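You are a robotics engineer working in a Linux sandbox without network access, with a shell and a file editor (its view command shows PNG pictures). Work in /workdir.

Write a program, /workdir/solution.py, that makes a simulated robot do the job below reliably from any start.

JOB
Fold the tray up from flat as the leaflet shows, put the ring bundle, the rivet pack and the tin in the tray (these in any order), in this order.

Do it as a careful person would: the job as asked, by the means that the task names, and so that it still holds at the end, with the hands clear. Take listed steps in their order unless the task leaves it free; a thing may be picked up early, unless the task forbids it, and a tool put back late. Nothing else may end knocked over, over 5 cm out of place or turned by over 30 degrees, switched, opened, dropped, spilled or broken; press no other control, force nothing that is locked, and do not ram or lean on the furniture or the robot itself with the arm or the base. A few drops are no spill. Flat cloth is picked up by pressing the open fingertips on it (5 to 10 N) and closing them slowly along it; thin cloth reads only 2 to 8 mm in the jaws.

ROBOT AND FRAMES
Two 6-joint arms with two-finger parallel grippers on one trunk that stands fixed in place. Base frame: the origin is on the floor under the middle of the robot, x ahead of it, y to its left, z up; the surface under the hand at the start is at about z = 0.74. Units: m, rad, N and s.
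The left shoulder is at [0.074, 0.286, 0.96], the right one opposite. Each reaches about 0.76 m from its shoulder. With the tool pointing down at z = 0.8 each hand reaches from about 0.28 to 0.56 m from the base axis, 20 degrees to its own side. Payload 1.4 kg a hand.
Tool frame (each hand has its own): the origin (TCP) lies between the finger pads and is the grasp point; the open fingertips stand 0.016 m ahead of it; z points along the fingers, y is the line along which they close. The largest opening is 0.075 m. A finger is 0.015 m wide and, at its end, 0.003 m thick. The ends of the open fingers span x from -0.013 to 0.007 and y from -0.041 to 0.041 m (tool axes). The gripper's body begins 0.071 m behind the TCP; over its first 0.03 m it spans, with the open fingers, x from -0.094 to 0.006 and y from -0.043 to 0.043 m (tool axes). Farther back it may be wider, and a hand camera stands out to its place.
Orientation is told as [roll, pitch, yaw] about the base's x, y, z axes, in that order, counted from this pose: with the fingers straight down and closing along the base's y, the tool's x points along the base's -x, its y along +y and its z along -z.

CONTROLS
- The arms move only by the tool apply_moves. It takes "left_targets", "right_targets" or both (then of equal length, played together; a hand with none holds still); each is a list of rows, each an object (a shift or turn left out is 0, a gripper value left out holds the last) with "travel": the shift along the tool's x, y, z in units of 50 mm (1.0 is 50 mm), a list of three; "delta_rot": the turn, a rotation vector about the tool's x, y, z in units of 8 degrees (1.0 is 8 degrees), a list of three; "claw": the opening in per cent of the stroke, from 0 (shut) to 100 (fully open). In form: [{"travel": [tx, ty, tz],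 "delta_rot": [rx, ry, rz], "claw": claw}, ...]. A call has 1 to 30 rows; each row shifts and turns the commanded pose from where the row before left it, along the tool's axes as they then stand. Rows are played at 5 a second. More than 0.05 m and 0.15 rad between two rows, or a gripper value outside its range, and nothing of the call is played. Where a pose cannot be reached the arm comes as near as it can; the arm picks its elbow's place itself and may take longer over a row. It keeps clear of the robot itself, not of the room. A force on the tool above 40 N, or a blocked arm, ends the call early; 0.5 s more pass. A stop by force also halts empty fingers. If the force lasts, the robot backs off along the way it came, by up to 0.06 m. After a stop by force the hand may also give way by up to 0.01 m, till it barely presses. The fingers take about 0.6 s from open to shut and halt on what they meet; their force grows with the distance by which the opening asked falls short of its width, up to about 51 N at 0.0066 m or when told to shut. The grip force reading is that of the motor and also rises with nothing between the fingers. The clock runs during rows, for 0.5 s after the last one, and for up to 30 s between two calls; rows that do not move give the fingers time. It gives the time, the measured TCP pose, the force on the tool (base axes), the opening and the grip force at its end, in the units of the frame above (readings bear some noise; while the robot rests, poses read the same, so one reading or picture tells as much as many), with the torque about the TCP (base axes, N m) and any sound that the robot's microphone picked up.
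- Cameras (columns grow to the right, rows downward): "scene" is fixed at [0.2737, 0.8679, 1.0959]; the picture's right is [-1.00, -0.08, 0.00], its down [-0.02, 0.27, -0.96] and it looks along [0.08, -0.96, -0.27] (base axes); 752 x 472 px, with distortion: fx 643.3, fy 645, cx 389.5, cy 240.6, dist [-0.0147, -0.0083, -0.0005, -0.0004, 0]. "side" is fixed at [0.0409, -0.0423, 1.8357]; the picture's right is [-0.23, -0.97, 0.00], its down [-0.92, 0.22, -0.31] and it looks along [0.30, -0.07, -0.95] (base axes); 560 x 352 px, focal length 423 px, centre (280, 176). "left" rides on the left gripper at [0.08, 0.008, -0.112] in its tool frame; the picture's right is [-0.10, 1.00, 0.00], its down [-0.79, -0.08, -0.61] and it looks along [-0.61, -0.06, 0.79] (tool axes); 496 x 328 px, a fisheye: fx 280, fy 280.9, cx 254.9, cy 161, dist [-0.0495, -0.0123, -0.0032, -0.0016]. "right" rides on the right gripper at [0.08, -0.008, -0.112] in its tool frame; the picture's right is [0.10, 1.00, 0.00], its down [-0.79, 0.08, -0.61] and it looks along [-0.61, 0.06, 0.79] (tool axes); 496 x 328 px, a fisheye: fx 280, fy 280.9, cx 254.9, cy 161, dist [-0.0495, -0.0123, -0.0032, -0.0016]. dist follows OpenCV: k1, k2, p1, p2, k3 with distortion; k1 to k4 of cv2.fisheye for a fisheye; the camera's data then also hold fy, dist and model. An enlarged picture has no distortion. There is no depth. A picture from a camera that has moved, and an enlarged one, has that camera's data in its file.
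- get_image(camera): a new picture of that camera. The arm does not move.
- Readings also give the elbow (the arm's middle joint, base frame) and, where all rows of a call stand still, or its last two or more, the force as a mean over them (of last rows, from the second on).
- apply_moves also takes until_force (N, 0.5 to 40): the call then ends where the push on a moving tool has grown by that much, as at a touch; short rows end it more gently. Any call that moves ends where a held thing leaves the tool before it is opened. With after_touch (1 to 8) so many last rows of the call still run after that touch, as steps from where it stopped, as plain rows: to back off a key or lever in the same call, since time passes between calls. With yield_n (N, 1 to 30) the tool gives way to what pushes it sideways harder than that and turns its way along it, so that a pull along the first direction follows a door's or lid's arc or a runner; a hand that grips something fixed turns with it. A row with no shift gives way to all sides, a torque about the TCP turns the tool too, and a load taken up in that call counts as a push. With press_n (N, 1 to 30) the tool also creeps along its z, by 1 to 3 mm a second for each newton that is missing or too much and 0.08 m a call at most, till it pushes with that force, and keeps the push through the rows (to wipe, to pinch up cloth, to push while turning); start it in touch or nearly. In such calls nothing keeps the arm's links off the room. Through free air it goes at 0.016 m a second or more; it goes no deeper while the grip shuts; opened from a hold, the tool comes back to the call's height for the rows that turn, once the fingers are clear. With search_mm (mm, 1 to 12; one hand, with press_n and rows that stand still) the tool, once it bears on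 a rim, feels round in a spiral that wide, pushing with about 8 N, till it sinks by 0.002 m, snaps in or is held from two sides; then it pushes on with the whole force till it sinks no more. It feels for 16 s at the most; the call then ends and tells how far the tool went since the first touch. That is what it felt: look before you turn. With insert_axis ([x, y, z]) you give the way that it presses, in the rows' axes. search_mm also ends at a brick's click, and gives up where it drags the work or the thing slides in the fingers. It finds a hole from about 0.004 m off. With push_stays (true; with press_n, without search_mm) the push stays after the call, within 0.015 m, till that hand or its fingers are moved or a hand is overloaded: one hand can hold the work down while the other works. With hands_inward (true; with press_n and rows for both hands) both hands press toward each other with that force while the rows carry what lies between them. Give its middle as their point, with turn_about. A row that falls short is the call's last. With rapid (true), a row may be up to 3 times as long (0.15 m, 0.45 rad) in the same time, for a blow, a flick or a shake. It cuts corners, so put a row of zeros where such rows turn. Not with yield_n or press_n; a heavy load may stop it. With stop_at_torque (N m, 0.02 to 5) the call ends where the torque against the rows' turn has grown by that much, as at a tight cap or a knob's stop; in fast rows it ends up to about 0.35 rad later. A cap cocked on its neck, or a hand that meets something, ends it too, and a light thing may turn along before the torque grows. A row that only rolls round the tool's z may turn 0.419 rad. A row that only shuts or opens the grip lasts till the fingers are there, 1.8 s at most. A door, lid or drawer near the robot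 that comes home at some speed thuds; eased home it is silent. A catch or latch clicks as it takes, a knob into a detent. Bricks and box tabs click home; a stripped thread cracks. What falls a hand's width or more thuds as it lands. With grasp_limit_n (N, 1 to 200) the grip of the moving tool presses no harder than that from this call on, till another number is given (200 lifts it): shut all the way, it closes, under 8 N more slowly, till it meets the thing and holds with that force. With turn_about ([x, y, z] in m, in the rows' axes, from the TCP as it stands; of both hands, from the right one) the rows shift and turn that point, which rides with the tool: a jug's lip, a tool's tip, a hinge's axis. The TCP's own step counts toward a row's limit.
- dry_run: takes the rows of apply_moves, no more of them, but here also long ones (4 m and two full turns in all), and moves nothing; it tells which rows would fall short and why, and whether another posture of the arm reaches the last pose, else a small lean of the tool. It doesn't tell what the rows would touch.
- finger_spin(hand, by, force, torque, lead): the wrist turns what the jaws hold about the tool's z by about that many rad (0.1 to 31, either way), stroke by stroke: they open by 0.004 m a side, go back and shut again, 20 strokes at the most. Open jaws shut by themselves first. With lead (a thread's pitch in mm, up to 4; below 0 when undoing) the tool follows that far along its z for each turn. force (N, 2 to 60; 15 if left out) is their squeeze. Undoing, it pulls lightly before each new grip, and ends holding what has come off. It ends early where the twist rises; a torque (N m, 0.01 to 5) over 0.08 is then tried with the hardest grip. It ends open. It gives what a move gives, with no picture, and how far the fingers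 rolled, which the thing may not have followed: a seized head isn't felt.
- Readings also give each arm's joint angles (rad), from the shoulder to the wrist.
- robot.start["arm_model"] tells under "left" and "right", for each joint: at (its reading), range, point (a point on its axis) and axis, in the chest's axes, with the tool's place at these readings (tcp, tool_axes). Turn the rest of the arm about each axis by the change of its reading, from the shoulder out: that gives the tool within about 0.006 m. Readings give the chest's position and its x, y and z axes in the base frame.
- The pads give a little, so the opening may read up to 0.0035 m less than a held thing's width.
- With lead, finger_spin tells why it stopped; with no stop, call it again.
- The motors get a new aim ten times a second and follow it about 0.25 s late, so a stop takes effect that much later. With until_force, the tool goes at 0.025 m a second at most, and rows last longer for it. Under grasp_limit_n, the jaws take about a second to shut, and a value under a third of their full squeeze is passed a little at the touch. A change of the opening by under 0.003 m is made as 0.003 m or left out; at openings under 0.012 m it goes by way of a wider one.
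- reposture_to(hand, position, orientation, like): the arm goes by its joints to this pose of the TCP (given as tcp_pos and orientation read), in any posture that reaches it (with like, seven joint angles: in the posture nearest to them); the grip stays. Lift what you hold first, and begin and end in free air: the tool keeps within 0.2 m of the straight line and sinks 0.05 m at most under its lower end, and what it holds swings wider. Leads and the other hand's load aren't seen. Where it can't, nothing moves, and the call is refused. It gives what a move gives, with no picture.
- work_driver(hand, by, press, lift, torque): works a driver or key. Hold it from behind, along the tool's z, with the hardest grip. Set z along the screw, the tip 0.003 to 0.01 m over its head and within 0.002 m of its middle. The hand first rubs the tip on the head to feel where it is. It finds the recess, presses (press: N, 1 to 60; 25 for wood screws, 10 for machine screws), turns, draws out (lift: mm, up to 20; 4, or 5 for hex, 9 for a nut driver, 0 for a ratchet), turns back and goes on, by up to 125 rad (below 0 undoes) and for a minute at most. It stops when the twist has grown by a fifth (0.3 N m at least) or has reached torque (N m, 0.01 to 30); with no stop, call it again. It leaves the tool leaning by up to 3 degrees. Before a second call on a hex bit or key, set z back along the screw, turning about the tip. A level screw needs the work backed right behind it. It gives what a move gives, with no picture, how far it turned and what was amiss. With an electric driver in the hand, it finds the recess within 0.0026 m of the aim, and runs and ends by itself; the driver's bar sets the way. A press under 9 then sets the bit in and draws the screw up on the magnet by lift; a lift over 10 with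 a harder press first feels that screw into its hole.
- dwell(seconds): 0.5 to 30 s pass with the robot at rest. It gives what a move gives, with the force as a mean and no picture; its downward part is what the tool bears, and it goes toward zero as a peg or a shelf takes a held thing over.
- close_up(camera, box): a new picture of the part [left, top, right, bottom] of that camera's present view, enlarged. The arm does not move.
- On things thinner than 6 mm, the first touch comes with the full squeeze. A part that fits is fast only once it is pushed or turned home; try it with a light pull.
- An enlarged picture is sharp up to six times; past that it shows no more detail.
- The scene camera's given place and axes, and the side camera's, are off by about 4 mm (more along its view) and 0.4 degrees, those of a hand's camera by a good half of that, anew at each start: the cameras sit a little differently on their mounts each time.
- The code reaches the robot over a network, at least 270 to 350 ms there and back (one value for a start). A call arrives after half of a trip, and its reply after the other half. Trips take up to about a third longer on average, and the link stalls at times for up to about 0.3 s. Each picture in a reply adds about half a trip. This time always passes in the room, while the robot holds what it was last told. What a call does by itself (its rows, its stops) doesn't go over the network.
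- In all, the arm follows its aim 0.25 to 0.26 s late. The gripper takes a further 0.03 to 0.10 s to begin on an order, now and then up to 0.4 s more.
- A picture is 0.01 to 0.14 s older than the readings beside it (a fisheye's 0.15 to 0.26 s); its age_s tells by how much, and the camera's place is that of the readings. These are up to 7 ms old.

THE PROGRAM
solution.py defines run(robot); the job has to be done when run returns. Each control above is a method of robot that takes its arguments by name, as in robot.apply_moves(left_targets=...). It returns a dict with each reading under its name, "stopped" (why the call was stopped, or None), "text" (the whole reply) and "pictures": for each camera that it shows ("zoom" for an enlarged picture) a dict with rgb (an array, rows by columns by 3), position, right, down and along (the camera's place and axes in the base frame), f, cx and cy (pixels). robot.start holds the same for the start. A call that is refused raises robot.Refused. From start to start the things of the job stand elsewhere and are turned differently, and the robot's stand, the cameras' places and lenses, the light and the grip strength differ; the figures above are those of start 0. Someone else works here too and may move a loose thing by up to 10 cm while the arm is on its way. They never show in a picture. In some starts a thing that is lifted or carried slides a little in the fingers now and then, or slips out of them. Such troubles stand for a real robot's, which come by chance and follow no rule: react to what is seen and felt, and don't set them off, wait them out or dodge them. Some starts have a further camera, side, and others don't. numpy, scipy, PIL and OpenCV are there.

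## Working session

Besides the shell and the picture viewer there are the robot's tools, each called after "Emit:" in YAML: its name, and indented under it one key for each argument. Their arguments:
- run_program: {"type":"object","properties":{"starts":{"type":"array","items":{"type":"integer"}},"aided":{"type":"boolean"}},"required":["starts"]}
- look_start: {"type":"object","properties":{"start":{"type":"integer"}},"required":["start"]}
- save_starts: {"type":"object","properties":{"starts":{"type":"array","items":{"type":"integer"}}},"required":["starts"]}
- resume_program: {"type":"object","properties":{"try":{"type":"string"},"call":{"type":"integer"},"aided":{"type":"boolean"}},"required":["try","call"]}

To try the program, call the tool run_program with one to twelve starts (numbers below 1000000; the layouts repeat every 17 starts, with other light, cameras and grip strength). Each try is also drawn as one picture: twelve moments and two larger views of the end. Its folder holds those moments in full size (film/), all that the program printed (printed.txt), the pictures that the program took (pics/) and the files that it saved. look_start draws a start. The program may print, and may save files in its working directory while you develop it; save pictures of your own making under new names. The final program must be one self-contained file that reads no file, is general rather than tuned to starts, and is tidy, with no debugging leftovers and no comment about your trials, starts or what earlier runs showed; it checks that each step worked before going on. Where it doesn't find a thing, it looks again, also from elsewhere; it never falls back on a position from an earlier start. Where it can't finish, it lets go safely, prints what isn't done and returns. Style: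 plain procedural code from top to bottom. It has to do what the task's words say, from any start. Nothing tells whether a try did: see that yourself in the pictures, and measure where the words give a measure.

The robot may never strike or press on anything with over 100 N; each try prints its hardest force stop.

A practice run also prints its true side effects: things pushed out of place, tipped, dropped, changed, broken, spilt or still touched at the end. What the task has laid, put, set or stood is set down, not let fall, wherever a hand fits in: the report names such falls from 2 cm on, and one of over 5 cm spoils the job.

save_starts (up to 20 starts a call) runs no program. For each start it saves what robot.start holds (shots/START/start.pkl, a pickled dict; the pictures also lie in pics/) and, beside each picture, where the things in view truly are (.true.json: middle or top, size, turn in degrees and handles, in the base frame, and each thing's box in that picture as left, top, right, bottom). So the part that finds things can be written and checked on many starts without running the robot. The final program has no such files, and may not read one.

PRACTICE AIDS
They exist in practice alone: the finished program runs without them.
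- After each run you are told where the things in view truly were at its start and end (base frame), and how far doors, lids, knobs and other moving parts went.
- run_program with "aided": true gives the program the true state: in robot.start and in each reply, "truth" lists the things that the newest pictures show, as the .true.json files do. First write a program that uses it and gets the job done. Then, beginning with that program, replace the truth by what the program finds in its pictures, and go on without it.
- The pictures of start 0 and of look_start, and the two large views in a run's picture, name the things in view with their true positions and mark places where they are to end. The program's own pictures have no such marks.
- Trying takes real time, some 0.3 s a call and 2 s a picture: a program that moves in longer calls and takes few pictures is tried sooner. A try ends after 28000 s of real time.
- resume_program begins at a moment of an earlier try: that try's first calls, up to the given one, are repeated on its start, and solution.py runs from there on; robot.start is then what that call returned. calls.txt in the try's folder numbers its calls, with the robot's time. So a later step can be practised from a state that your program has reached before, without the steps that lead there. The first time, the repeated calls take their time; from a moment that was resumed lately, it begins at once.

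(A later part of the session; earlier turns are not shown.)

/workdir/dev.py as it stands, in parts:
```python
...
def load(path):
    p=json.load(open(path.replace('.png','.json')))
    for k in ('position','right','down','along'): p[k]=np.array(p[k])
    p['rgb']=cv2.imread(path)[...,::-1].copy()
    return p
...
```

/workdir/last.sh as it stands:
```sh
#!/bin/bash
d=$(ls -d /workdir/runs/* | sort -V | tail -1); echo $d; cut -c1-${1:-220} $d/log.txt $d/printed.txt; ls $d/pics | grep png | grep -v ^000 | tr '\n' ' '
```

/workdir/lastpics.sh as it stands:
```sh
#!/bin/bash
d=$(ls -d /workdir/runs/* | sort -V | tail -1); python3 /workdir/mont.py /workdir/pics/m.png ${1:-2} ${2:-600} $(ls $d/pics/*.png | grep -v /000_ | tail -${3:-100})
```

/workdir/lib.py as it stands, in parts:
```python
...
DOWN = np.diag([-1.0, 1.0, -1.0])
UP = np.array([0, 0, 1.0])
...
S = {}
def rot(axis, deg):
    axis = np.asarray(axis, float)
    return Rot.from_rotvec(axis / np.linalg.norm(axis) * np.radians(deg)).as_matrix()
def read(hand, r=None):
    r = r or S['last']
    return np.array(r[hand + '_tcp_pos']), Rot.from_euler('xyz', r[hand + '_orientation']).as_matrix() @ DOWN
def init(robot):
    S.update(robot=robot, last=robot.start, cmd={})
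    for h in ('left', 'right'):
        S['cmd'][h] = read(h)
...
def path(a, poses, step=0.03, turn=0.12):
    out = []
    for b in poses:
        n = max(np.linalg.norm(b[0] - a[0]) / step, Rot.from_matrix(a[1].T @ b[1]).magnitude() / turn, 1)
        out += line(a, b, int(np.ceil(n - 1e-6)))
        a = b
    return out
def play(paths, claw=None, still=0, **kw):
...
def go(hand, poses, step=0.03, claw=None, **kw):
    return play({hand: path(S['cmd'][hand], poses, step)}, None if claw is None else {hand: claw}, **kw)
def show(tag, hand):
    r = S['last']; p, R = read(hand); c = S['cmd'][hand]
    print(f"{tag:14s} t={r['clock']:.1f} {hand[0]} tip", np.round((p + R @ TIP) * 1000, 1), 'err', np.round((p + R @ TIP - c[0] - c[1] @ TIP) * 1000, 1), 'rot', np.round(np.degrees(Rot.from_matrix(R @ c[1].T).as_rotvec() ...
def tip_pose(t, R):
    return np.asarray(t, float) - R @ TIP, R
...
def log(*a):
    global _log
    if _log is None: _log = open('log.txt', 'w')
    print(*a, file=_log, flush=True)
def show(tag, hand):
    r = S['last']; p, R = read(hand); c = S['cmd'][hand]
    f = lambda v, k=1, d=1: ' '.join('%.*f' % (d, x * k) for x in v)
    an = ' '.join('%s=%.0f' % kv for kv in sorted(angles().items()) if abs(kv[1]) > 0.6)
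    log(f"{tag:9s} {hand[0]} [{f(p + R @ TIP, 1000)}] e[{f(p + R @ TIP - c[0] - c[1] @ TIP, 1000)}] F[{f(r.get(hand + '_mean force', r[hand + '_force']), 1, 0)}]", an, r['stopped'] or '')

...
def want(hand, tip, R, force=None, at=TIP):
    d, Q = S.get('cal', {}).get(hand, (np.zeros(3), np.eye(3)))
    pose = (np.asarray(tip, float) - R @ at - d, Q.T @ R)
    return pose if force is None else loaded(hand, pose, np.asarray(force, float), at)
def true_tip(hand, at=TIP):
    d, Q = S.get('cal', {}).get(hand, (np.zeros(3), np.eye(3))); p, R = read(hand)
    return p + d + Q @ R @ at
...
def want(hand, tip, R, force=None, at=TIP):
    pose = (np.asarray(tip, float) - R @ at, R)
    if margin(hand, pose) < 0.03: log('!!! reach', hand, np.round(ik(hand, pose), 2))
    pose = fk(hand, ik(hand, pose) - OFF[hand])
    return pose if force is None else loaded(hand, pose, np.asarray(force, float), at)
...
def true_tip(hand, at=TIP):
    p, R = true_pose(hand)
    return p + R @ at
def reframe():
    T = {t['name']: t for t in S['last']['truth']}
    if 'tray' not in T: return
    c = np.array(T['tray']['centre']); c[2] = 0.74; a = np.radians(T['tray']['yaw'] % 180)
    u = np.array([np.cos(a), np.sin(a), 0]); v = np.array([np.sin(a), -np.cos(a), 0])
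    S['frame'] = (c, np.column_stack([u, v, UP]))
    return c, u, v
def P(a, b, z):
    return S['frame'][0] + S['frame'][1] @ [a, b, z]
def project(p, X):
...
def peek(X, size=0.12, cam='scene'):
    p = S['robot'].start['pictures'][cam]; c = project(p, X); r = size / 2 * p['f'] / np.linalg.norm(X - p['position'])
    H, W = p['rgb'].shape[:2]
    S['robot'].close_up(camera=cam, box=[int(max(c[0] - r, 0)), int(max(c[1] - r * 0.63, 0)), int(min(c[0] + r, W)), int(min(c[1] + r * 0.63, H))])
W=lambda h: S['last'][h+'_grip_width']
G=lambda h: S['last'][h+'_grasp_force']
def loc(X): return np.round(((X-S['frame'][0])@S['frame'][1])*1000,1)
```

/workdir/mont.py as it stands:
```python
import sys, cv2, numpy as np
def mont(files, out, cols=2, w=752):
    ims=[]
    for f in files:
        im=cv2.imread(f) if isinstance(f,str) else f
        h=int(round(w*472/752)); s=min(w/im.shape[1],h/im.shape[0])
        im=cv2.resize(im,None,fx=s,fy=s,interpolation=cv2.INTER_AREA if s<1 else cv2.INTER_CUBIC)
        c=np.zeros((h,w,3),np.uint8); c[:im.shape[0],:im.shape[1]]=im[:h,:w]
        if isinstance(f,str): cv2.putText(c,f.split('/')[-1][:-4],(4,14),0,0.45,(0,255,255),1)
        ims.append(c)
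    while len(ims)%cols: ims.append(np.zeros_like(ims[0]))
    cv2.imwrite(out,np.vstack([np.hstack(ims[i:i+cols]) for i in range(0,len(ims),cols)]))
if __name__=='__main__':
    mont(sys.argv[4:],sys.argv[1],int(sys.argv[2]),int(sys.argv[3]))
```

```bash
cd /workdir; ./last.sh 300
```

```text
/workdir/runs/018_start0
hover g0.1 B[125.8  19.5] r [-20.0 49.3 18.6] F[-2 -2 2] w75 fw=14 lfe=1 
down g0.2 B[126.9   5.5] r [-18.6 50.4 4.6] F[-3 -2 25] w75 fw=14 lfe=1 
limit g7.7 B[118.2   5.1] r [-18.7 53.7 4.6] F[-1 0 25] w63 fw=15 lfe=1 
tilt 5 g6.2 B[116.8   9.3] r [-18.9 52.8 4.4] F[1 1 25] w63 fw=20 lfe=1 
tilt 10 g7.6 B[114.4  14.8] r [-19.4 54.3 4.5] F[-1 -0 25] w60 fw=27 lfe=1 
tilt 15 g4.7 B[112.   19.4] r [-18.9 53.5 4.4] F[0 1 25] w59 fw=32 lfe=1 
tilt 20 g7.0 B[109.   23.3] r [-19.6 54.9 3.9] F[1 1 24] w56 fw=38 lfe=1 
tilt 25 g5.7 B[105.3  26.5] r [-20.0 56.4 3.7] F[0 0 24] w52 fw=40 lfe=1 
tilt 30 g5.4 B[101.7  28.5] r [-20.6 58.1 3.0] F[1 0 23] w49 fw=43 lfe=1 
open g0.2 B[124.6  46.2] r [-18.7 60.7 5.6] F[-1 -2 12] w74 fw=19 lfe=1 
wait g0.2 B[124.6  46.1] r [-18.7 60.6 5.7] F[-1 -1 12] w74 fw=19 lfe=1 
upright g0.1 B[130.1   5.7] r [-17.8 53.6 4.7] F[-3 -2 25] w75 fw=19 lfe=1 
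close 60 g0.3 B[115.5   5.1] r [-17.4 54.2 4.8] F[1 2 24] w60 fw=19 lfe=1 
close 52 g9.6 B[110.6   5.5] r [-16.8 55.5 4.7] F[0 0 25] w54 fw=21 lfe=1 
close 46 g11.5 B[108.5   6.1] r [-15.8 59.3 4.7] F[1 0 23] w48 fw=22 lfe=1 
close 40 g20.6 B[107.2   7.8] r [-15.6 61.9 5.9] F[-1 -1 24] w44 fw=24 lfe=1 
close 34 g26.3 B[105.8   9.9] r [-15.8 64.8 7.7] F[1 -0 25] w40 fw=27 lfe=1 
close 28 g26.0 B[105.3  10.1] r [-15.9 64.5 7.6] F[3 0 25] w39 fw=28 lfe=1 
close 22 g27.7 B[104.6  11.1] r [-15.9 65.1 8.4] F[2 -1 24] w38 fw=29 lfe=1 
close 16 g28.0 B[103.2  11.1] r [-16.8 63.9 8.0] F[3 1 25] w38 fw=30 lfe=1 
open g0.0 B[125.6   9.7] r [-16.2 64.4 6.1] F[-2 -1 14] w60 fw=15 lfe=1 
up g0.0 B[116.7  85.8] r [-20.8 55.2 85.3] F[-5 -4 -2] w60 fw=15 lfe=1 ls: cannot access '/workdir/runs/018_start0/pics': No such file or directory
```

```bash
cd /workdir
cat > exp.py <<'E'
def run(robot):
    init(robot); c,u,v=reframe()
    n=v; ax=np.cross(n,UP)
    yaw=np.degrees(np.arctan2(u[1],u[0]))
    R0={'right':rot(v,22)@rot(UP,yaw)@DOWN,'left':rot(v,-5)@rot(UP,yaw-180)@DOWN}
    U={'right':-0.08,'left':0.08}; Z={'right':0.006,'left':-0.001}
    Rt=lambda h,t: rot(ax,t)@R0[h]
    def A(h,w): return np.array([0.003,np.sign(-R0[h][:,1]@n)*(w/2+0.0015),0.016])
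    def B(h,w): return np.array([0.003,-np.sign(-R0[h][:,1]@n)*(w/2),0.016])
    def sh(tag,h): show(tag+' g%.0f'%G(h)+' B'+str(loc(true_tip(h,B(h,W(h))))[1:]),h,A(h,W(h)))
    H=('left','right'); sg={'left':1,'right':-1}
    pa={h:P(U[h],0.047,Z[h]) for h in H}
    play({h:path(S['cmd'][h],[want(h,pa[h]+0.07*UP+sg[h]*0.02*u,Rt(h,0),None,A(h,0.075))]) for h in H},{h:100 for h in H},still=2)
    play({h:path(S['cmd'][h],[want(h,pa[h]+0.01*UP,Rt(h,0),None,A(h,0.075))],0.015) for h in H},still=2)
    play({h:path(S['cmd'][h],[want(h,pa[h],Rt(h,0),None,A(h,0.075)),want(h,pa[h],Rt(h,0),-(30 if h=='right' else 20)*UP,A(h,0.075))],0.008) for h in H},still=2)
    for h in H: sh('down',h)
    h='right'
    go(h,[S['cmd'][h]],claw=0,grasp_limit_n=12,still=6); sh('limit',h)
    p=true_tip(h,A(h,W(h))); p[2]=pa[h][2]
    for t in (10,20,30):
        go(h,[want(h,p,Rt(h,t),-30*UP,A(h,W(h)))],step=0.01,still=2); sh('tilt %d'%t,h)
    h='left'; pa[h]=P(U[h],0.056,Z[h])
    go(h,[want(h,pa[h],Rt(h,0),-20*UP,A(h,0.05))],claw=0,grasp_limit_n=6,still=4); sh('limit',h)
    go('right',[want('right',p,Rt('right',30),-10*UP,A('right',0.075))],claw=100,still=2); sh('open','right')
    go('right',[want('right',P(-0.12,0.03,0.09),Rt('right',20),None,A('right',0.075))]); sh('away','right')
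    pa[h]=P(U[h],0.062,Z[h])
    for w in (35,30,25,20,15,10,5,0):
        go(h,[want(h,pa[h],Rt(h,0),-20*UP,A(h,w/1000))],claw=w/0.75,grasp_limit_n=40,still=2); sh('close %d'%w,h)
    for T in (0,20,35,50):
        go(h,[want(h,pa[h],Rt(h,t),-15*UP,A(h,0.002)) for t in np.linspace(0,T,4)],claw=0,still=2); sh('over %d'%T,h)
        if T in (0,50): peek(P(0.08,0.06,0.03),0.2)
        go(h,[want(h,pa[h],Rt(h,t),-15*UP,A(h,0.002)) for t in np.linspace(T,0,4)],still=2)
        for w in (25,50): go(h,[want(h,pa[h],Rt(h,0),-15*UP,A(h,w/1000))],claw=w/0.75,still=2)
        sh('rest',h)
        for w in (35,20,10,0): go(h,[want(h,pa[h],Rt(h,0),-20*UP,A(h,w/1000))],claw=w/0.75,still=1)
    for w in (25,50): go(h,[want(h,pa[h],Rt(h,0),-15*UP,A(h,w/1000))],claw=w/0.75,still=2)
    go(h,[want(h,pa[h]+0.08*UP,Rt(h,0),None,A(h,0.05))],still=1); sh('up',h)
    robot.dwell(seconds=20); go(h,[S['cmd'][h]]); sh('wait',h)
E
cat lib.py exp.py > solution.py; tail -1 runs/018_start0/calls.txt
```

```text
48 102.7 s apply_moves
```

Emit:
resume_program:
  try: "runs/018_start0"
  call: 48
  aided: true

```text
start 0: the program crashed; ended at 147 s after 19 calls; force stops 0; side effects: kit tray front is still touched; picture: runs/019_start0/film.png
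truly, at the start (base frame, m): tray middle [0.313, -0.029, 0.741], turned 92.0 degrees; ring bundle middle [0.479, 0.303, 0.761], turned 171.0 degrees; tray inside top [0.309, -0.029, 0.742], turned 92.0 degrees; rivet pack middle [0.542, -0.419, 0.756], turned 128.0 degrees; tin middle [0.258, -0.441, 0.756], turned -117.0 degrees; tray right outer wall middle [0.308, 0.098, 0.741], turned to 0.0 degrees (shut 90.0, open 0.0); tray right back ear middle [0.218, 0.096, 0.741], turned to 0.0 degrees (shut 90.0, open 0.0); tray back wall middle [0.221, -0.032, 0.741], turned to 0.0 degrees (shut 90.0, open 0.0); tray right wall top middle [0.307, 0.126, 0.741], turned to 0.0 degrees (shut 90.0, open 0.0); tray right inner wall middle [0.306, 0.154, 0.741], turned to 0.0 degrees (shut 90.0, open 0.0); tray right front ear middle [0.399, 0.102, 0.741], turned to 0.0 degrees (shut 90.0, open 0.0); tray front wall middle [0.405, -0.026, 0.741], turned to 0.0 degrees (shut 90.0, open 0.0); tray left wall top middle [0.318, -0.184, 0.741], turned to 0.0 degrees (shut 90.0, open 0.0); tray left outer wall middle [0.317, -0.156, 0.741], turned to 0.0 degrees (shut 90.0, open 0.0); tray left inner wall middle [0.319, -0.212, 0.741], turned to 0.0 degrees (shut 90.0, open 0.0); tray left back ear middle [0.226, -0.16, 0.741], turned to 0.0 degrees (shut 90.0, open 0.0)
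truly, at the end (base frame, m): tray middle [0.303, -0.036, 0.742], turned 93.0 degrees; ring bundle middle [0.479, 0.303, 0.761], turned 171.0 degrees; tray inside top [0.299, -0.036, 0.743], turned 93.0 degrees; rivet pack middle [0.542, -0.419, 0.756], turned 128.0 degrees; tin middle [0.258, -0.441, 0.756], turned -117.0 degrees; tray right front ear middle [0.363, 0.095, 0.767], turned to 0.2 degrees (shut 90.0, open 0.0); tray front wall middle [0.369, -0.033, 0.769], turned to 89.2 degrees (shut 90.0, open 0.0); tray right outer wall middle [0.297, 0.091, 0.742], turned to 0.2 degrees (shut 90.0, open 0.0); tray right wall top middle [0.296, 0.119, 0.742], turned to -0.0 degrees (shut 90.0, open 0.0); tray right inner wall middle [0.294, 0.147, 0.742], turned to -0.0 degrees (shut 90.0, open 0.0); tray right back ear middle [0.207, 0.087, 0.741], turned to 0.2 degrees (shut 90.0, open 0.0); tray left front ear middle [0.375, -0.16, 0.768], turned to 0.7 degrees (shut 90.0, open 0.0); tray back wall middle [0.211, -0.041, 0.741], turned to 0.8 degrees (shut 90.0, open 0.0); tray left outer wall middle [0.31, -0.163, 0.743], turned to 0.1 degrees (shut 90.0, open 0.0); tray left wall top middle [0.311, -0.191, 0.743], turned to -0.0 degrees (shut 90.0, open 0.0); tray left inner wall middle [0.312, -0.219, 0.743], turned to -0.0 degrees (shut 90.0, open 0.0)
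truly, parts that move: tray right outer wall turns from 90 (shut) to 0 (open) degrees: 0 at the start, 0 to 0.4 on the way, 0.2 at the end; tray right back ear turns from 90 (shut) to 0 (open) degrees: 0 at the start, 0 to 0.2 on the way, 0.2 at the end; tray back wall turns from 90 (shut) to 0 (open) degrees: 0 at the start, 0 to 0.8 on the way, 0.8 at the end; tray right wall top turns from 90 (shut) to 0 (open) degrees: 0 at the start, 0 to 0 on the way, -0 at the end; tray right inner wall turns from 90 (shut) to 0 (open) degrees: 0 at the start, 0 to 0 on the way, -0 at the end; tray right front ear turns from 90 (shut) to 0 (open) degrees: 0 at the start, 0 to 0.2 on the way, 0.2 at the end; tray front wall turns from 90 (shut) to 0 (open) degrees: 0 at the start, 0 to 89.8 on the way, 89.2 at the end; tray left wall top turns from 90 (shut) to 0 (open) degrees: 0 at the start, 0 to 0 on the way, -0 at the end
Traceback (most recent call last):
  File "solution.py", line 246, in run
    if T in (0,50): peek(P(0.08,0.06,0.03),0.2)
                    ~~~~^^^^^^^^^^^^^^^^^^^^^^^
  File "solution.py", line 210, in peek
    p = S['robot'].start['pictures'][cam]; c = project(p, X); r = size / 2 * p['f'] / np.linalg.norm(X - p['position'])
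        ~~~~~~~~~~~~~~~~~~~~~~~~~~~~^^^^^
KeyError: 'scene'
```

```bash
cd /workdir; ./last.sh 300;  ./lastpics.sh 2 600
```

```text
/workdir/runs/019_start0
down g0 B[124.9  -0.4] l [81.2 48.6 -1.1] F[1 -1 19] w75 fw=15 lfe=1 
down g0 B[122.4   3.9] r [-81.4 45.9 3.5] F[-1 -0 29] w75 fw=15 lfe=1 
limit g12 B[118.8   3.2] r [-81.2 45.9 3.3] F[-1 -0 29] w71 fw=15 lfe=1 
tilt 10 g9 B[112.3  13.8] r [-83.6 42.7 2.1] F[1 0 27] w69 fw=30 lfe=1 
tilt 20 g7 B[104.2  21.6] r [-86.3 42.6 -0.1] F[1 1 25] w64 fw=45 lfe=1 
tilt 30 g0 B[104.3  34.7] r [-81.6 67.5 10.4] F[5 1 19] w43 fw=24 lfe=1 stopped in row 6 (right hand): the arm was blocked (hand on something outside); the commanded pose is now the measured one
limit g2 B[103.    2.5] l [83.1 58.7 2.8] F[1 -0 1] w43 fw=26 lfe=1 
open g0 B[152.  112.4] r [-52.3 97.7 59.2] F[-2 -1 -2] w75 fw=31 lfe=1 
away g0 B[134.1 220.6] r [-85.9 78.6 169.0] F[-2 -1 -5] w75 fw=31 lfe=1 
close 35 g5 B[98.5  6.8] l [81.3 63.1 6.9] F[4 -2 3] w34 fw=32 lfe=1 
close 30 g4 B[96.   8.6] l [81.3 63.9 8.6] F[0 2 4] w31 fw=35 lfe=1 
close 25 g5 B[91.8 12.5] l [80.3 64.7 12.3] F[1 1 5] w26 fw=40 lfe=1 
close 20 g4 B[87. 20.] l [80.8 67.1 19.9] F[4 -1 7] w18 fw=49 lfe=1 stopped in row 3 (left hand): the held thing left the tool; the commanded pose is now the measured one
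close 15 g6 B[82.8 23.3] l [81.0 66.8 23.3] F[5 -3 1] w14 fw=56 lfe=1 stopped in row 3 (left hand): the held thing left the tool; the commanded pose is now the measured one
close 10 g9 B[77.1 26.5] l [80.8 64.8 26.5] F[4 -3 1] w11 fw=63 lfe=1 
close 5 g9 B[70.3 30.1] l [80.9 63.5 30.1] F[3 -2 4] w5 fw=77 lfe=1 
close 0 g51 B[66.4 31. ] l [80.6 63.8 31.0] F[4 -3 4] w1 fw=90 lfe=1 
over 0 g51 B[68.5 33.1] l [79.8 65.9 33.1] F[-1 1 -0] w1 bw=1 fw=89 lfe=1 
Traceback (most recent call last):
  File "solution.py", line 246, in run
    if T in (0,50): peek(P(0.08,0.06,0.03),0.2)
                    ~~~~^^^^^^^^^^^^^^^^^^^^^^^
  File "solution.py", line 210, in peek
    p = S['robot'].start['pictures'][cam]; c = project(p, X); r = size / 2 * p['f'] / np.linalg.norm(X - p['position'])
        ~~~~~~~~~~~~~~~~~~~~~~~~~~~~^^^^^
KeyError: 'scene'ls: cannot access '/workdir/runs/019_start0/pics': No such file or directory
ls: cannot access '/workdir/runs/019_start0/pics/*.png': No such file or directory
Traceback (most recent call last):
  File "/workdir/mont.py", line 14, in <module>
    mont(sys.argv[4:],sys.argv[1],int(sys.argv[2]),int(sys.argv[3]))
    ~~~~^^^^^^^^^^^^^^^^^^^^^^^^^^^^^^^^^^^^^^^^^^^^^^^^^^^^^^^^^^^^
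  File "/workdir/mont.py", line 12, in mont
    cv2.imwrite(out,np.vstack([np.hstack(ims[i:i+cols]) for i in range(0,len(ims),cols)]))
                    ~~~~~~~~~^^^^^^^^^^^^^^^^^^^^^^^^^^^^^^^^^^^^^^^^^^^^^^^^^^^^^^^^^^^^
ValueError: need at least one array to concatenate
```

View /workdir/pics/m.png

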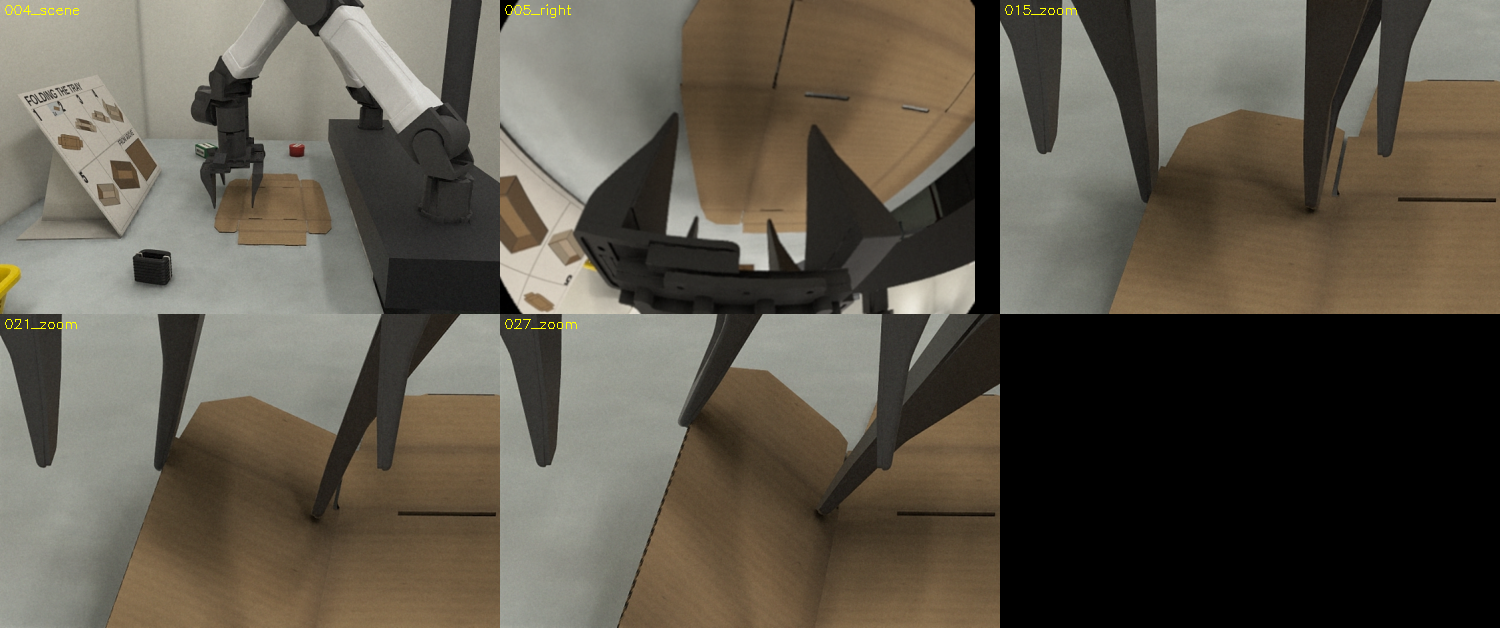

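```bash
cd /workdir
cat >> lib.py <<'E'
_play=play
def play(paths, claw=None, still=0, **kw):
    r=_play(paths,claw,still,**kw)
    if r['stopped']:
        log('   STOP',r['stopped'][:90])
        for h in ('left','right'):
            if h in paths or 'blocked' in r['stopped']: S['cmd'][h]=read(h)
    return r
def peek(X, size=0.12, cam='scene'):
    if 'scene' not in S: S['scene']=S['robot'].start.get('pictures',{}).get(cam) or S['robot'].get_image(camera=cam)['pictures'][cam]
    p=S['scene']; c = project(p, X); r = size / 2 * p['f'] / np.linalg.norm(X - p['position'])
    H, W = p['rgb'].shape[:2]
    S['robot'].close_up(camera=cam, box=[int(max(c[0] - r, 0)), int(max(c[1] - r * 0.63, 0)), int(min(c[0] + r, W)), int(min(c[1] + r * 0.63, H))])
E
cat > exp.py <<'E'
def run(robot):
    init(robot); c,u,v=reframe()
    n=v; ax=np.cross(n,UP); h='left'
    yaw=np.degrees(np.arctan2(u[1],u[0]))
    R0=rot(UP,yaw-180)@DOWN
    Rt=lambda t: rot(ax,t)@R0
    A=lambda w: np.array([0,-(w/2+0.0015),0.016])
    def sh(tag): show(tag+' g%.0f'%G(h),h,A(W(h)))
    go(h,[S['cmd'][h]],claw=80,still=4); sh('open')
    go(h,[want(h,P(0.03,0.055,0.07),Rt(0),None,A(0.06))],still=2); sh('rest')
    robot.dwell(seconds=10); go(h,[S['cmd'][h]]); sh('wait')
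    for T in (15,30,45,55):
        reframe(); pa=P(0.03,0.062,-0.001)
        go(h,[want(h,P(0.03,0.055,0.07),Rt(0),None,A(0.06)),want(h,P(0.03,0.058,0.0),Rt(0),None,A(0.06)),want(h,P(0.03,0.058,0.0),Rt(0),-8*UP,A(0.06))],step=0.02,claw=80,still=1)
        for w in (35,20,10,0): go(h,[want(h,pa,Rt(0),-8*UP,A(w/1000))],claw=w/0.75,still=1); sh('close %d'%w) if T==15 else 0
        go(h,[want(h,pa,Rt(t),-8*UP,A(0.002)) for t in np.linspace(0,T,4)],claw=0,still=2); sh('over %d'%T)
        if T in (55,): peek(P(0.03,0.06,0.03),0.25)
        go(h,[want(h,pa,Rt(t),-8*UP,A(0.002)) for t in np.linspace(T,max(T-25,0),3)],still=1)
        for w in (25,50): go(h,[want(h,pa,Rt(max(T-25,0)),-8*UP,A(w/1000))],claw=w/0.75,still=2)
        sh('rest')
        go(h,[want(h,pa-0.01*n+0.07*(-Rt(max(T-25,0))[:,2]),Rt(max(T-25,0)),None,A(0.05))],still=1); sh('up')
    robot.dwell(seconds=20); go(h,[S['cmd'][h]]); sh('wait')
E
cat lib.py exp.py > solution.py; tail -1 runs/019_start0/calls.txt
```

```text
67 146.7 s apply_moves
```

Emit:
resume_program:
  try: "runs/019_start0"
  call: 67
  aided: true

```text
start 0: the program ran to its end; ended at 241 s after 48 calls; force stops 0; side effects: none; picture: runs/020_start0/film.png
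truly, at the start (base frame, m): tray middle [0.313, -0.029, 0.741], turned 92.0 degrees; ring bundle middle [0.479, 0.303, 0.761], turned 171.0 degrees; tray inside top [0.309, -0.029, 0.742], turned 92.0 degrees; rivet pack middle [0.542, -0.419, 0.756], turned 128.0 degrees; tin middle [0.258, -0.441, 0.756], turned -117.0 degrees; tray right outer wall middle [0.308, 0.098, 0.741], turned to 0.0 degrees (shut 90.0, open 0.0); tray right back ear middle [0.218, 0.096, 0.741], turned to 0.0 degrees (shut 90.0, open 0.0); tray back wall middle [0.221, -0.032, 0.741], turned to 0.0 degrees (shut 90.0, open 0.0); tray right wall top middle [0.307, 0.126, 0.741], turned to 0.0 degrees (shut 90.0, open 0.0); tray right inner wall middle [0.306, 0.154, 0.741], turned to 0.0 degrees (shut 90.0, open 0.0); tray right front ear middle [0.399, 0.102, 0.741], turned to 0.0 degrees (shut 90.0, open 0.0); tray front wall middle [0.405, -0.026, 0.741], turned to 0.0 degrees (shut 90.0, open 0.0); tray left wall top middle [0.318, -0.184, 0.741], turned to 0.0 degrees (shut 90.0, open 0.0); tray left outer wall middle [0.317, -0.156, 0.741], turned to 0.0 degrees (shut 90.0, open 0.0); tray left inner wall middle [0.319, -0.212, 0.741], turned to 0.0 degrees (shut 90.0, open 0.0); tray left back ear middle [0.226, -0.16, 0.741], turned to 0.0 degrees (shut 90.0, open 0.0)
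truly, at the end (base frame, m): tray middle [0.285, -0.041, 0.741], turned 97.0 degrees; ring bundle middle [0.479, 0.303, 0.761], turned 171.0 degrees; tray inside top [0.281, -0.041, 0.742], turned 97.0 degrees; rivet pack middle [0.542, -0.419, 0.756], turned 128.0 degrees; tin middle [0.258, -0.441, 0.756], turned -117.0 degrees; tray front wall middle [0.368, -0.031, 0.76], turned to 48.3 degrees (shut 90.0, open 0.0); tray right front ear middle [0.352, 0.096, 0.759], turned to 0.2 degrees (shut 90.0, open 0.0); tray right outer wall middle [0.27, 0.086, 0.741], turned to 0.1 degrees (shut 90.0, open 0.0); tray right wall top middle [0.267, 0.114, 0.741], turned to -0.0 degrees (shut 90.0, open 0.0); tray left front ear middle [0.381, -0.158, 0.76], turned to 0.7 degrees (shut 90.0, open 0.0); tray right inner wall middle [0.264, 0.141, 0.741], turned to -0.0 degrees (shut 90.0, open 0.0); tray back wall middle [0.194, -0.051, 0.741], turned to 0.8 degrees (shut 90.0, open 0.0); tray right back ear middle [0.18, 0.076, 0.741], turned to 0.2 degrees (shut 90.0, open 0.0); tray left outer wall middle [0.3, -0.167, 0.741], turned to 0.0 degrees (shut 90.0, open 0.0); tray left wall top middle [0.303, -0.195, 0.741], turned to -0.0 degrees (shut 90.0, open 0.0); tray left inner wall middle [0.306, -0.223, 0.741], turned to -0.0 degrees (shut 90.0, open 0.0)
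truly, parts that move: tray right outer wall turns from 90 (shut) to 0 (open) degrees: 0 at the start, 0 to 0.2 on the way, 0.1 at the end; tray right back ear turns from 90 (shut) to 0 (open) degrees: 0 at the start, 0 to 0.2 on the way, 0.2 at the end; tray back wall turns from 90 (shut) to 0 (open) degrees: 0 at the start, 0 to 0.8 on the way, 0.8 at the end; tray right wall top turns from 90 (shut) to 0 (open) degrees: 0 at the start, 0 to 0 on the way, -0 at the end; tray right inner wall turns from 90 (shut) to 0 (open) degrees: 0 at the start, 0 to 0 on the way, -0 at the end; tray right front ear turns from 90 (shut) to 0 (open) degrees: 0 at the start, 0 to 0.2 on the way, 0.2 at the end; tray front wall turns from 90 (shut) to 0 (open) degrees: 0 at the start, 0 to 89.8 on the way, 48.3 at the end; tray left wall top turns from 90 (shut) to 0 (open) degrees: 0 at the start, 0 to 0 on the way, -0 at the end
```

```bash
cd /workdir; ./last.sh 300;  ./lastpics.sh 2 600
```

```text
/workdir/runs/020_start0
open g0   l [75.6 40.8 32.7] F[1 -1 -0] w60 bw=1 fw=48 lfe=1 
rest g0   l [29.7 59.6 73.0] F[-5 7 -0] w60 bw=1 fw=48 lfe=1 
wait g0   l [29.5 59.6 73.1] F[-1 3 -0] w60 bw=1 fw=48 lfe=1 
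close 35 g0 l [29.2 85.2 72.0] F[1 2 1] w36 bw=1 fw=48 lfe=1 
close 20 g0 l [28.4 94.0 71.7] F[1 0 -0] w20 bw=1 fw=48 lfe=1 
close 10 g0 l [27.9 98.9 71.4] F[1 0 0] w10 bw=1 fw=48 lfe=1 
close 0 g36 l [27.6 103.7 71.5] F[2 0 -0] w0 bw=1 fw=48 lfe=1 
over 15 g37 l [27.7 103.7 71.5] F[1 1 -0] w0 bw=1 fw=48 lfe=1 
rest g0   l [20.6 93.5 73.0] F[-9 8 1] w50 bw=1 fw=48 lfe=1 
up g0     l [21.9 94.0 79.9] F[8 -8 -1] w50 bw=1 fw=48 lfe=1 
over 30 g39 l [30.9 89.6 81.4] F[8 -6 -0] w0 bw=1 fw=48 lfe=1 
rest g0   l [28.2 77.2 87.0] F[-2 2 1] w50 bw=1 fw=48 lfe=1 
up g0     l [28.9 77.5 87.9] F[1 -2 -0] w50 bw=1 fw=48 lfe=1 
over 45 g39 l [38.2 70.9 88.3] F[-6 8 -0] w0 bw=1 fw=48 lfe=1 
rest g0   l [37.7 56.2 97.8] F[-2 2 -0] w50 bw=1 fw=48 lfe=1 
up g0     l [39.2 56.2 98.2] F[-1 1 -0] w50 bw=1 fw=48 lfe=1 
over 55 g12 l [47.6 49.2 98.9] F[6 -4 0] w0 bw=1 fw=48 lfe=1 
rest g0   l [50.5 35.3 109.9] F[1 0 1] w50 bw=1 fw=48 lfe=1 
up g0     l [50.7 36.6 113.4] F[-2 1 -1] w50 bw=1 fw=48 lfe=1 
wait g0   l [50.7 36.8 113.3] F[-1 1 -0] w50 bw=1 fw=48 lfe=1 
141_scene.png 142_zoom.png 
```

```bash
cd /workdir; python3 - <<'E'
import pickle,numpy as np
np.set_printoptions(precision=3,suppress=True,linewidth=200)
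f=open('runs/020_start0/rec.pkl','rb'); i=0
while i<6:
    c,r=pickle.load(f); i+=1
    print(c['left'][0],r['left_tcp_pos'],r['left_orientation'],r['left_joint angles'],r['right_tcp_pos'],r['stopped'], [k for k in r if 'short' in k or 'note' in k])
E
sed -n 66,74p runs/020_start0/calls.txt; ls runs/020_start0
```

```text
[0.365 0.047 0.79 ] [0.3679, 0.0453, 0.7902] [-0.024, -0.145, -1.515] [0.719, 0.705, 0.0, 1.628, 0.723, 1.45, -0.792] [0.3978, -0.1303, 0.9363] None []
[0.385 0.    0.827] [0.3898, 0.0002, 0.8305] [-0.026, -0.043, -1.497] [0.785, 0.904, 0.0, 1.112, 1.11, 1.522, -0.714] [0.3994, -0.134, 0.9363] None []
[0.385 0.    0.827] [0.3898, -0.0001, 0.8306] [-0.026, -0.043, -1.499] [0.785, 0.904, 0.0, 1.11, 1.11, 1.522, -0.714] [0.3993, -0.1339, 0.9364] None []
[0.365 0.003 0.737] [0.3839, 0.0011, 0.8281] [-0.028, -0.042, -1.496] [0.792, 0.887, 0.0, 1.152, 1.089, 1.522, -0.703] [0.3988, -0.1345, 0.9355] None []
[0.355 0.003 0.736] [0.3828, 0.0012, 0.8293] [-0.028, -0.037, -1.489] [0.794, 0.888, 0.0, 1.145, 1.098, 1.527, -0.696] [0.3989, -0.1352, 0.9353] None []
[0.346 0.003 0.736] [0.3836, 0.001, 0.829] [-0.021, -0.039, -1.491] [0.794, 0.885, 0.0, 1.152, 1.089, 1.529, -0.695] [0.3988, -0.1352, 0.9352] None []
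66 144.7 s apply_moves
67 146.7 s apply_moves
68 149.0 s apply_moves
69 150.8 s apply_moves
70 161.7 s dwell
71 162.7 s apply_moves
72 164.0 s apply_moves
73 165.5 s apply_moves
74 167.1 s apply_moves
calls.txt
film
film.png
log.txt
pics
printed.txt
rec.pkl
solution.py
```

View /workdir/pics/m.png

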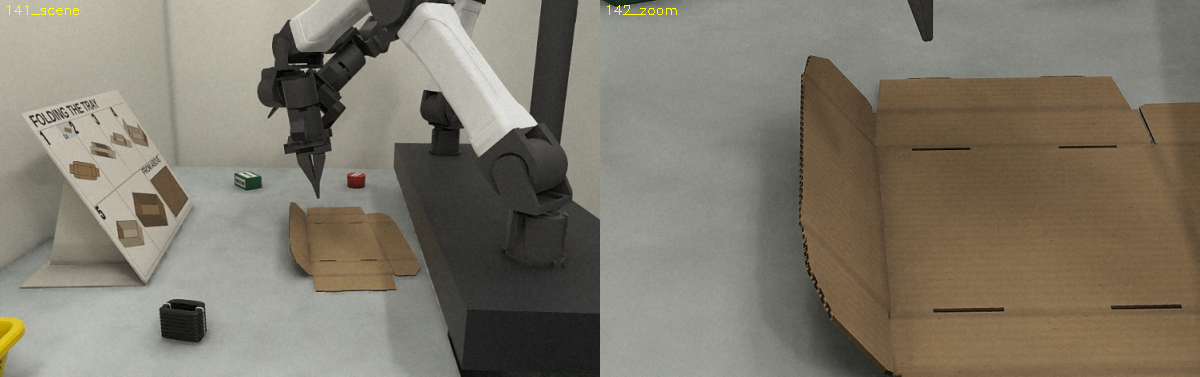

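```bash
cd /workdir; python3 - <<'E'
s=open('exp.py').read()
s=s.replace("    go(h,[S['cmd'][h]],claw=80,still=4); sh('open')\n","""    go('right',[tip_pose([0.3,-0.33,0.9],DOWN)])
    p=true_tip(h,A(0.002))
    for w in (20,40,60): go(h,[want(h,p,Rt(0),None,A(w/1000))],claw=w/0.75,still=1)
    sh('open'); reframe()
""").replace("robot.dwell(seconds=10); go(h,[S['cmd'][h]]); sh('wait')\n    for","pass\n    for")
open('exp.py','w').write(s)
E
cat lib.py exp.py > solution.py
```

```text
(no output)
```

Emit:
resume_program:
  try: "runs/019_start0"
  call: 67
  aided: true

```text
start 0: the program ran to its end; ended at 248 s after 49 calls; force stops 1, the hardest at 40 N; side effects: none; picture: runs/021_start0/film.png
truly, at the start (base frame, m): tray middle [0.313, -0.029, 0.741], turned 92.0 degrees; ring bundle middle [0.479, 0.303, 0.761], turned 171.0 degrees; tray inside top [0.309, -0.029, 0.742], turned 92.0 degrees; rivet pack middle [0.542, -0.419, 0.756], turned 128.0 degrees; tin middle [0.258, -0.441, 0.756], turned -117.0 degrees; tray right outer wall middle [0.308, 0.098, 0.741], turned to 0.0 degrees (shut 90.0, open 0.0); tray right back ear middle [0.218, 0.096, 0.741], turned to 0.0 degrees (shut 90.0, open 0.0); tray back wall middle [0.221, -0.032, 0.741], turned to 0.0 degrees (shut 90.0, open 0.0); tray right wall top middle [0.307, 0.126, 0.741], turned to 0.0 degrees (shut 90.0, open 0.0); tray right inner wall middle [0.306, 0.154, 0.741], turned to 0.0 degrees (shut 90.0, open 0.0); tray right front ear middle [0.399, 0.102, 0.741], turned to 0.0 degrees (shut 90.0, open 0.0); tray front wall middle [0.405, -0.026, 0.741], turned to 0.0 degrees (shut 90.0, open 0.0); tray left wall top middle [0.318, -0.184, 0.741],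 turned to 0.0 degrees (shut 90.0, open 0.0); tray left outer wall middle [0.317, -0.156, 0.741], turned to 0.0 degrees (shut 90.0, open 0.0); tray left inner wall middle [0.319, -0.212, 0.741], turned to 0.0 degrees (shut 90.0, open 0.0); tray left back ear middle [0.226, -0.16, 0.741], turned to 0.0 degrees (shut 90.0, open 0.0)
truly, at the end (base frame, m): tray middle [0.261, -0.032, 0.741], turned 93.0 degrees; ring bundle middle [0.479, 0.303, 0.761], turned 171.0 degrees; tray inside top [0.257, -0.032, 0.742], turned 93.0 degrees; rivet pack middle [0.542, -0.419, 0.756], turned 128.0 degrees; tin middle [0.258, -0.441, 0.756], turned -117.0 degrees; tray front wall middle [0.336, -0.028, 0.766], turned to 70.2 degrees (shut 90.0, open 0.0); tray right front ear middle [0.329, 0.099, 0.764], turned to 0.1 degrees (shut 90.0, open 0.0); tray right outer wall middle [0.255, 0.095, 0.741], turned to 0.3 degrees (shut 90.0, open 0.0); tray right wall top middle [0.254, 0.123, 0.741], turned to 0.1 degrees (shut 90.0, open 0.0); tray back wall middle [0.169, -0.036, 0.742], turned to 1.2 degrees (shut 90.0, open 0.0); tray left front ear middle [0.341, -0.156, 0.764], turned to 0.6 degrees (shut 90.0, open 0.0); tray right inner wall middle [0.253, 0.151, 0.741], turned to 0.1 degrees (shut 90.0, open 0.0); tray left outer wall middle [0.267, -0.159, 0.741], turned to 0.2 degrees (shut 90.0, open 0.0); tray right back ear middle [0.165, 0.092, 0.742], turned to 0.9 degrees (shut 90.0, open 0.0); tray left wall top middle [0.268, -0.187, 0.741], turned to 0.0 degrees (shut 90.0, open 0.0); tray left inner wall middle [0.269, -0.215, 0.741], turned to -0.0 degrees (shut 90.0, open 0.0)
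truly, parts that move: tray right outer wall turns from 90 (shut) to 0 (open) degrees: 0 at the start, 0 to 0.7 on the way, 0.3 at the end; tray right back ear turns from 90 (shut) to 0 (open) degrees: 0 at the start, 0 to 1.2 on the way, 0.9 at the end; tray back wall turns from 90 (shut) to 0 (open) degrees: 0 at the start, 0 to 7.2 on the way, 1.2 at the end; tray right wall top turns from 90 (shut) to 0 (open) degrees: 0 at the start, 0 to 0.1 on the way, 0.1 at the end; tray right inner wall turns from 90 (shut) to 0 (open) degrees: 0 at the start, 0 to 0.1 on the way, 0.1 at the end; tray right front ear turns from 90 (shut) to 0 (open) degrees: 0 at the start, 0 to 0.2 on the way, 0.1 at the end; tray front wall turns from 90 (shut) to 0 (open) degrees: 0 at the start, 0 to 122.5 on the way, 70.2 at the end; tray left wall top turns from 90 (shut) to 0 (open) degrees: 0 at the start, 0 to 0 on the way, 0 at the end
```

```bash
cd /workdir; ./last.sh 300;  ./lastpics.sh 2 600
```

```text
/workdir/runs/021_start0
open g0   l [73.8 70.8 34.2] F[-0 2 -0] w60 bw=1 fw=50 lfe=1 
rest g0   l [29.1 58.4 72.3] F[-5 6 0] w60 bw=1 fw=50 lfe=1 
close 35 g0 l [25.6 65.2 0.6] F[2 -1 8] w36 bw=1 fw=53 lfe=1 
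close 20 g1 l [25.0 69.1 0.6] F[2 -2 9] w21 bw=1 fw=68 lfe=1 
close 10 g1 l [25.0 70.8 0.1] F[-2 2 9] w10 bw=1 fw=80 lfe=1 
close 0 g52 l [24.4 71.8 0.4] F[2 1 8] w1 bw=1 fw=92 lfe=1 
over 15 g51 l [25.2 69.0 0.4] F[4 -5 7] w1 bw=1 fw=105 lfe=1 
rest g0   l [26.7 62.9 0.5] F[-4 2 8] w50 bw=1 fw=56 lfe=1 
up g0     l [28.4 56.0 67.0] F[0 0 -0] w50 bw=1 fw=56 lfe=1 
over 30 g51 l [26.0 64.9 3.1] F[5 -3 14] w2 bw=1 fw=113 lfe=1 rbe=1 
   STOP stopped in row 3 (left hand): the force on the tool passed its limit at 40 N (the readings
rest g1   l [26.4 58.8 -0.1] F[-4 2 12] w50 bw=1 fw=63 lfe=1 rbe=1 
up g0     l [31.2 44.5 59.0] F[-0 -0 -2] w50 bw=1 fw=62 lfe=1 rbe=1 
over 45 g51 l [28.6 58.0 12.8] F[1 5 29] w3 bw=6 fw=120 lfe=1 rbe=1 row=1 
rest g0   l [29.8 56.4 0.1] F[-4 2 12] w50 bw=1 fw=68 rbe=1 
up g0     l [29.9 26.9 55.5] F[0 1 -1] w50 bw=1 fw=68 rbe=1 
over 55 g51 l [25.6 62.3 15.1] F[1 8 29] w2 bw=7 fw=122 rbe=1 
rest g0   l [29.3 58.2 0.2] F[-4 2 12] w50 bw=1 fw=70 rbe=1 
up g0     l [34.0 26.0 56.5] F[1 -3 -2] w50 bw=1 fw=70 rbe=1 
wait g0   l [32.9 25.1 56.8] F[0 0 -0] w50 bw=1 fw=70 rbe=1 
143_scene.png 144_zoom.png 
```

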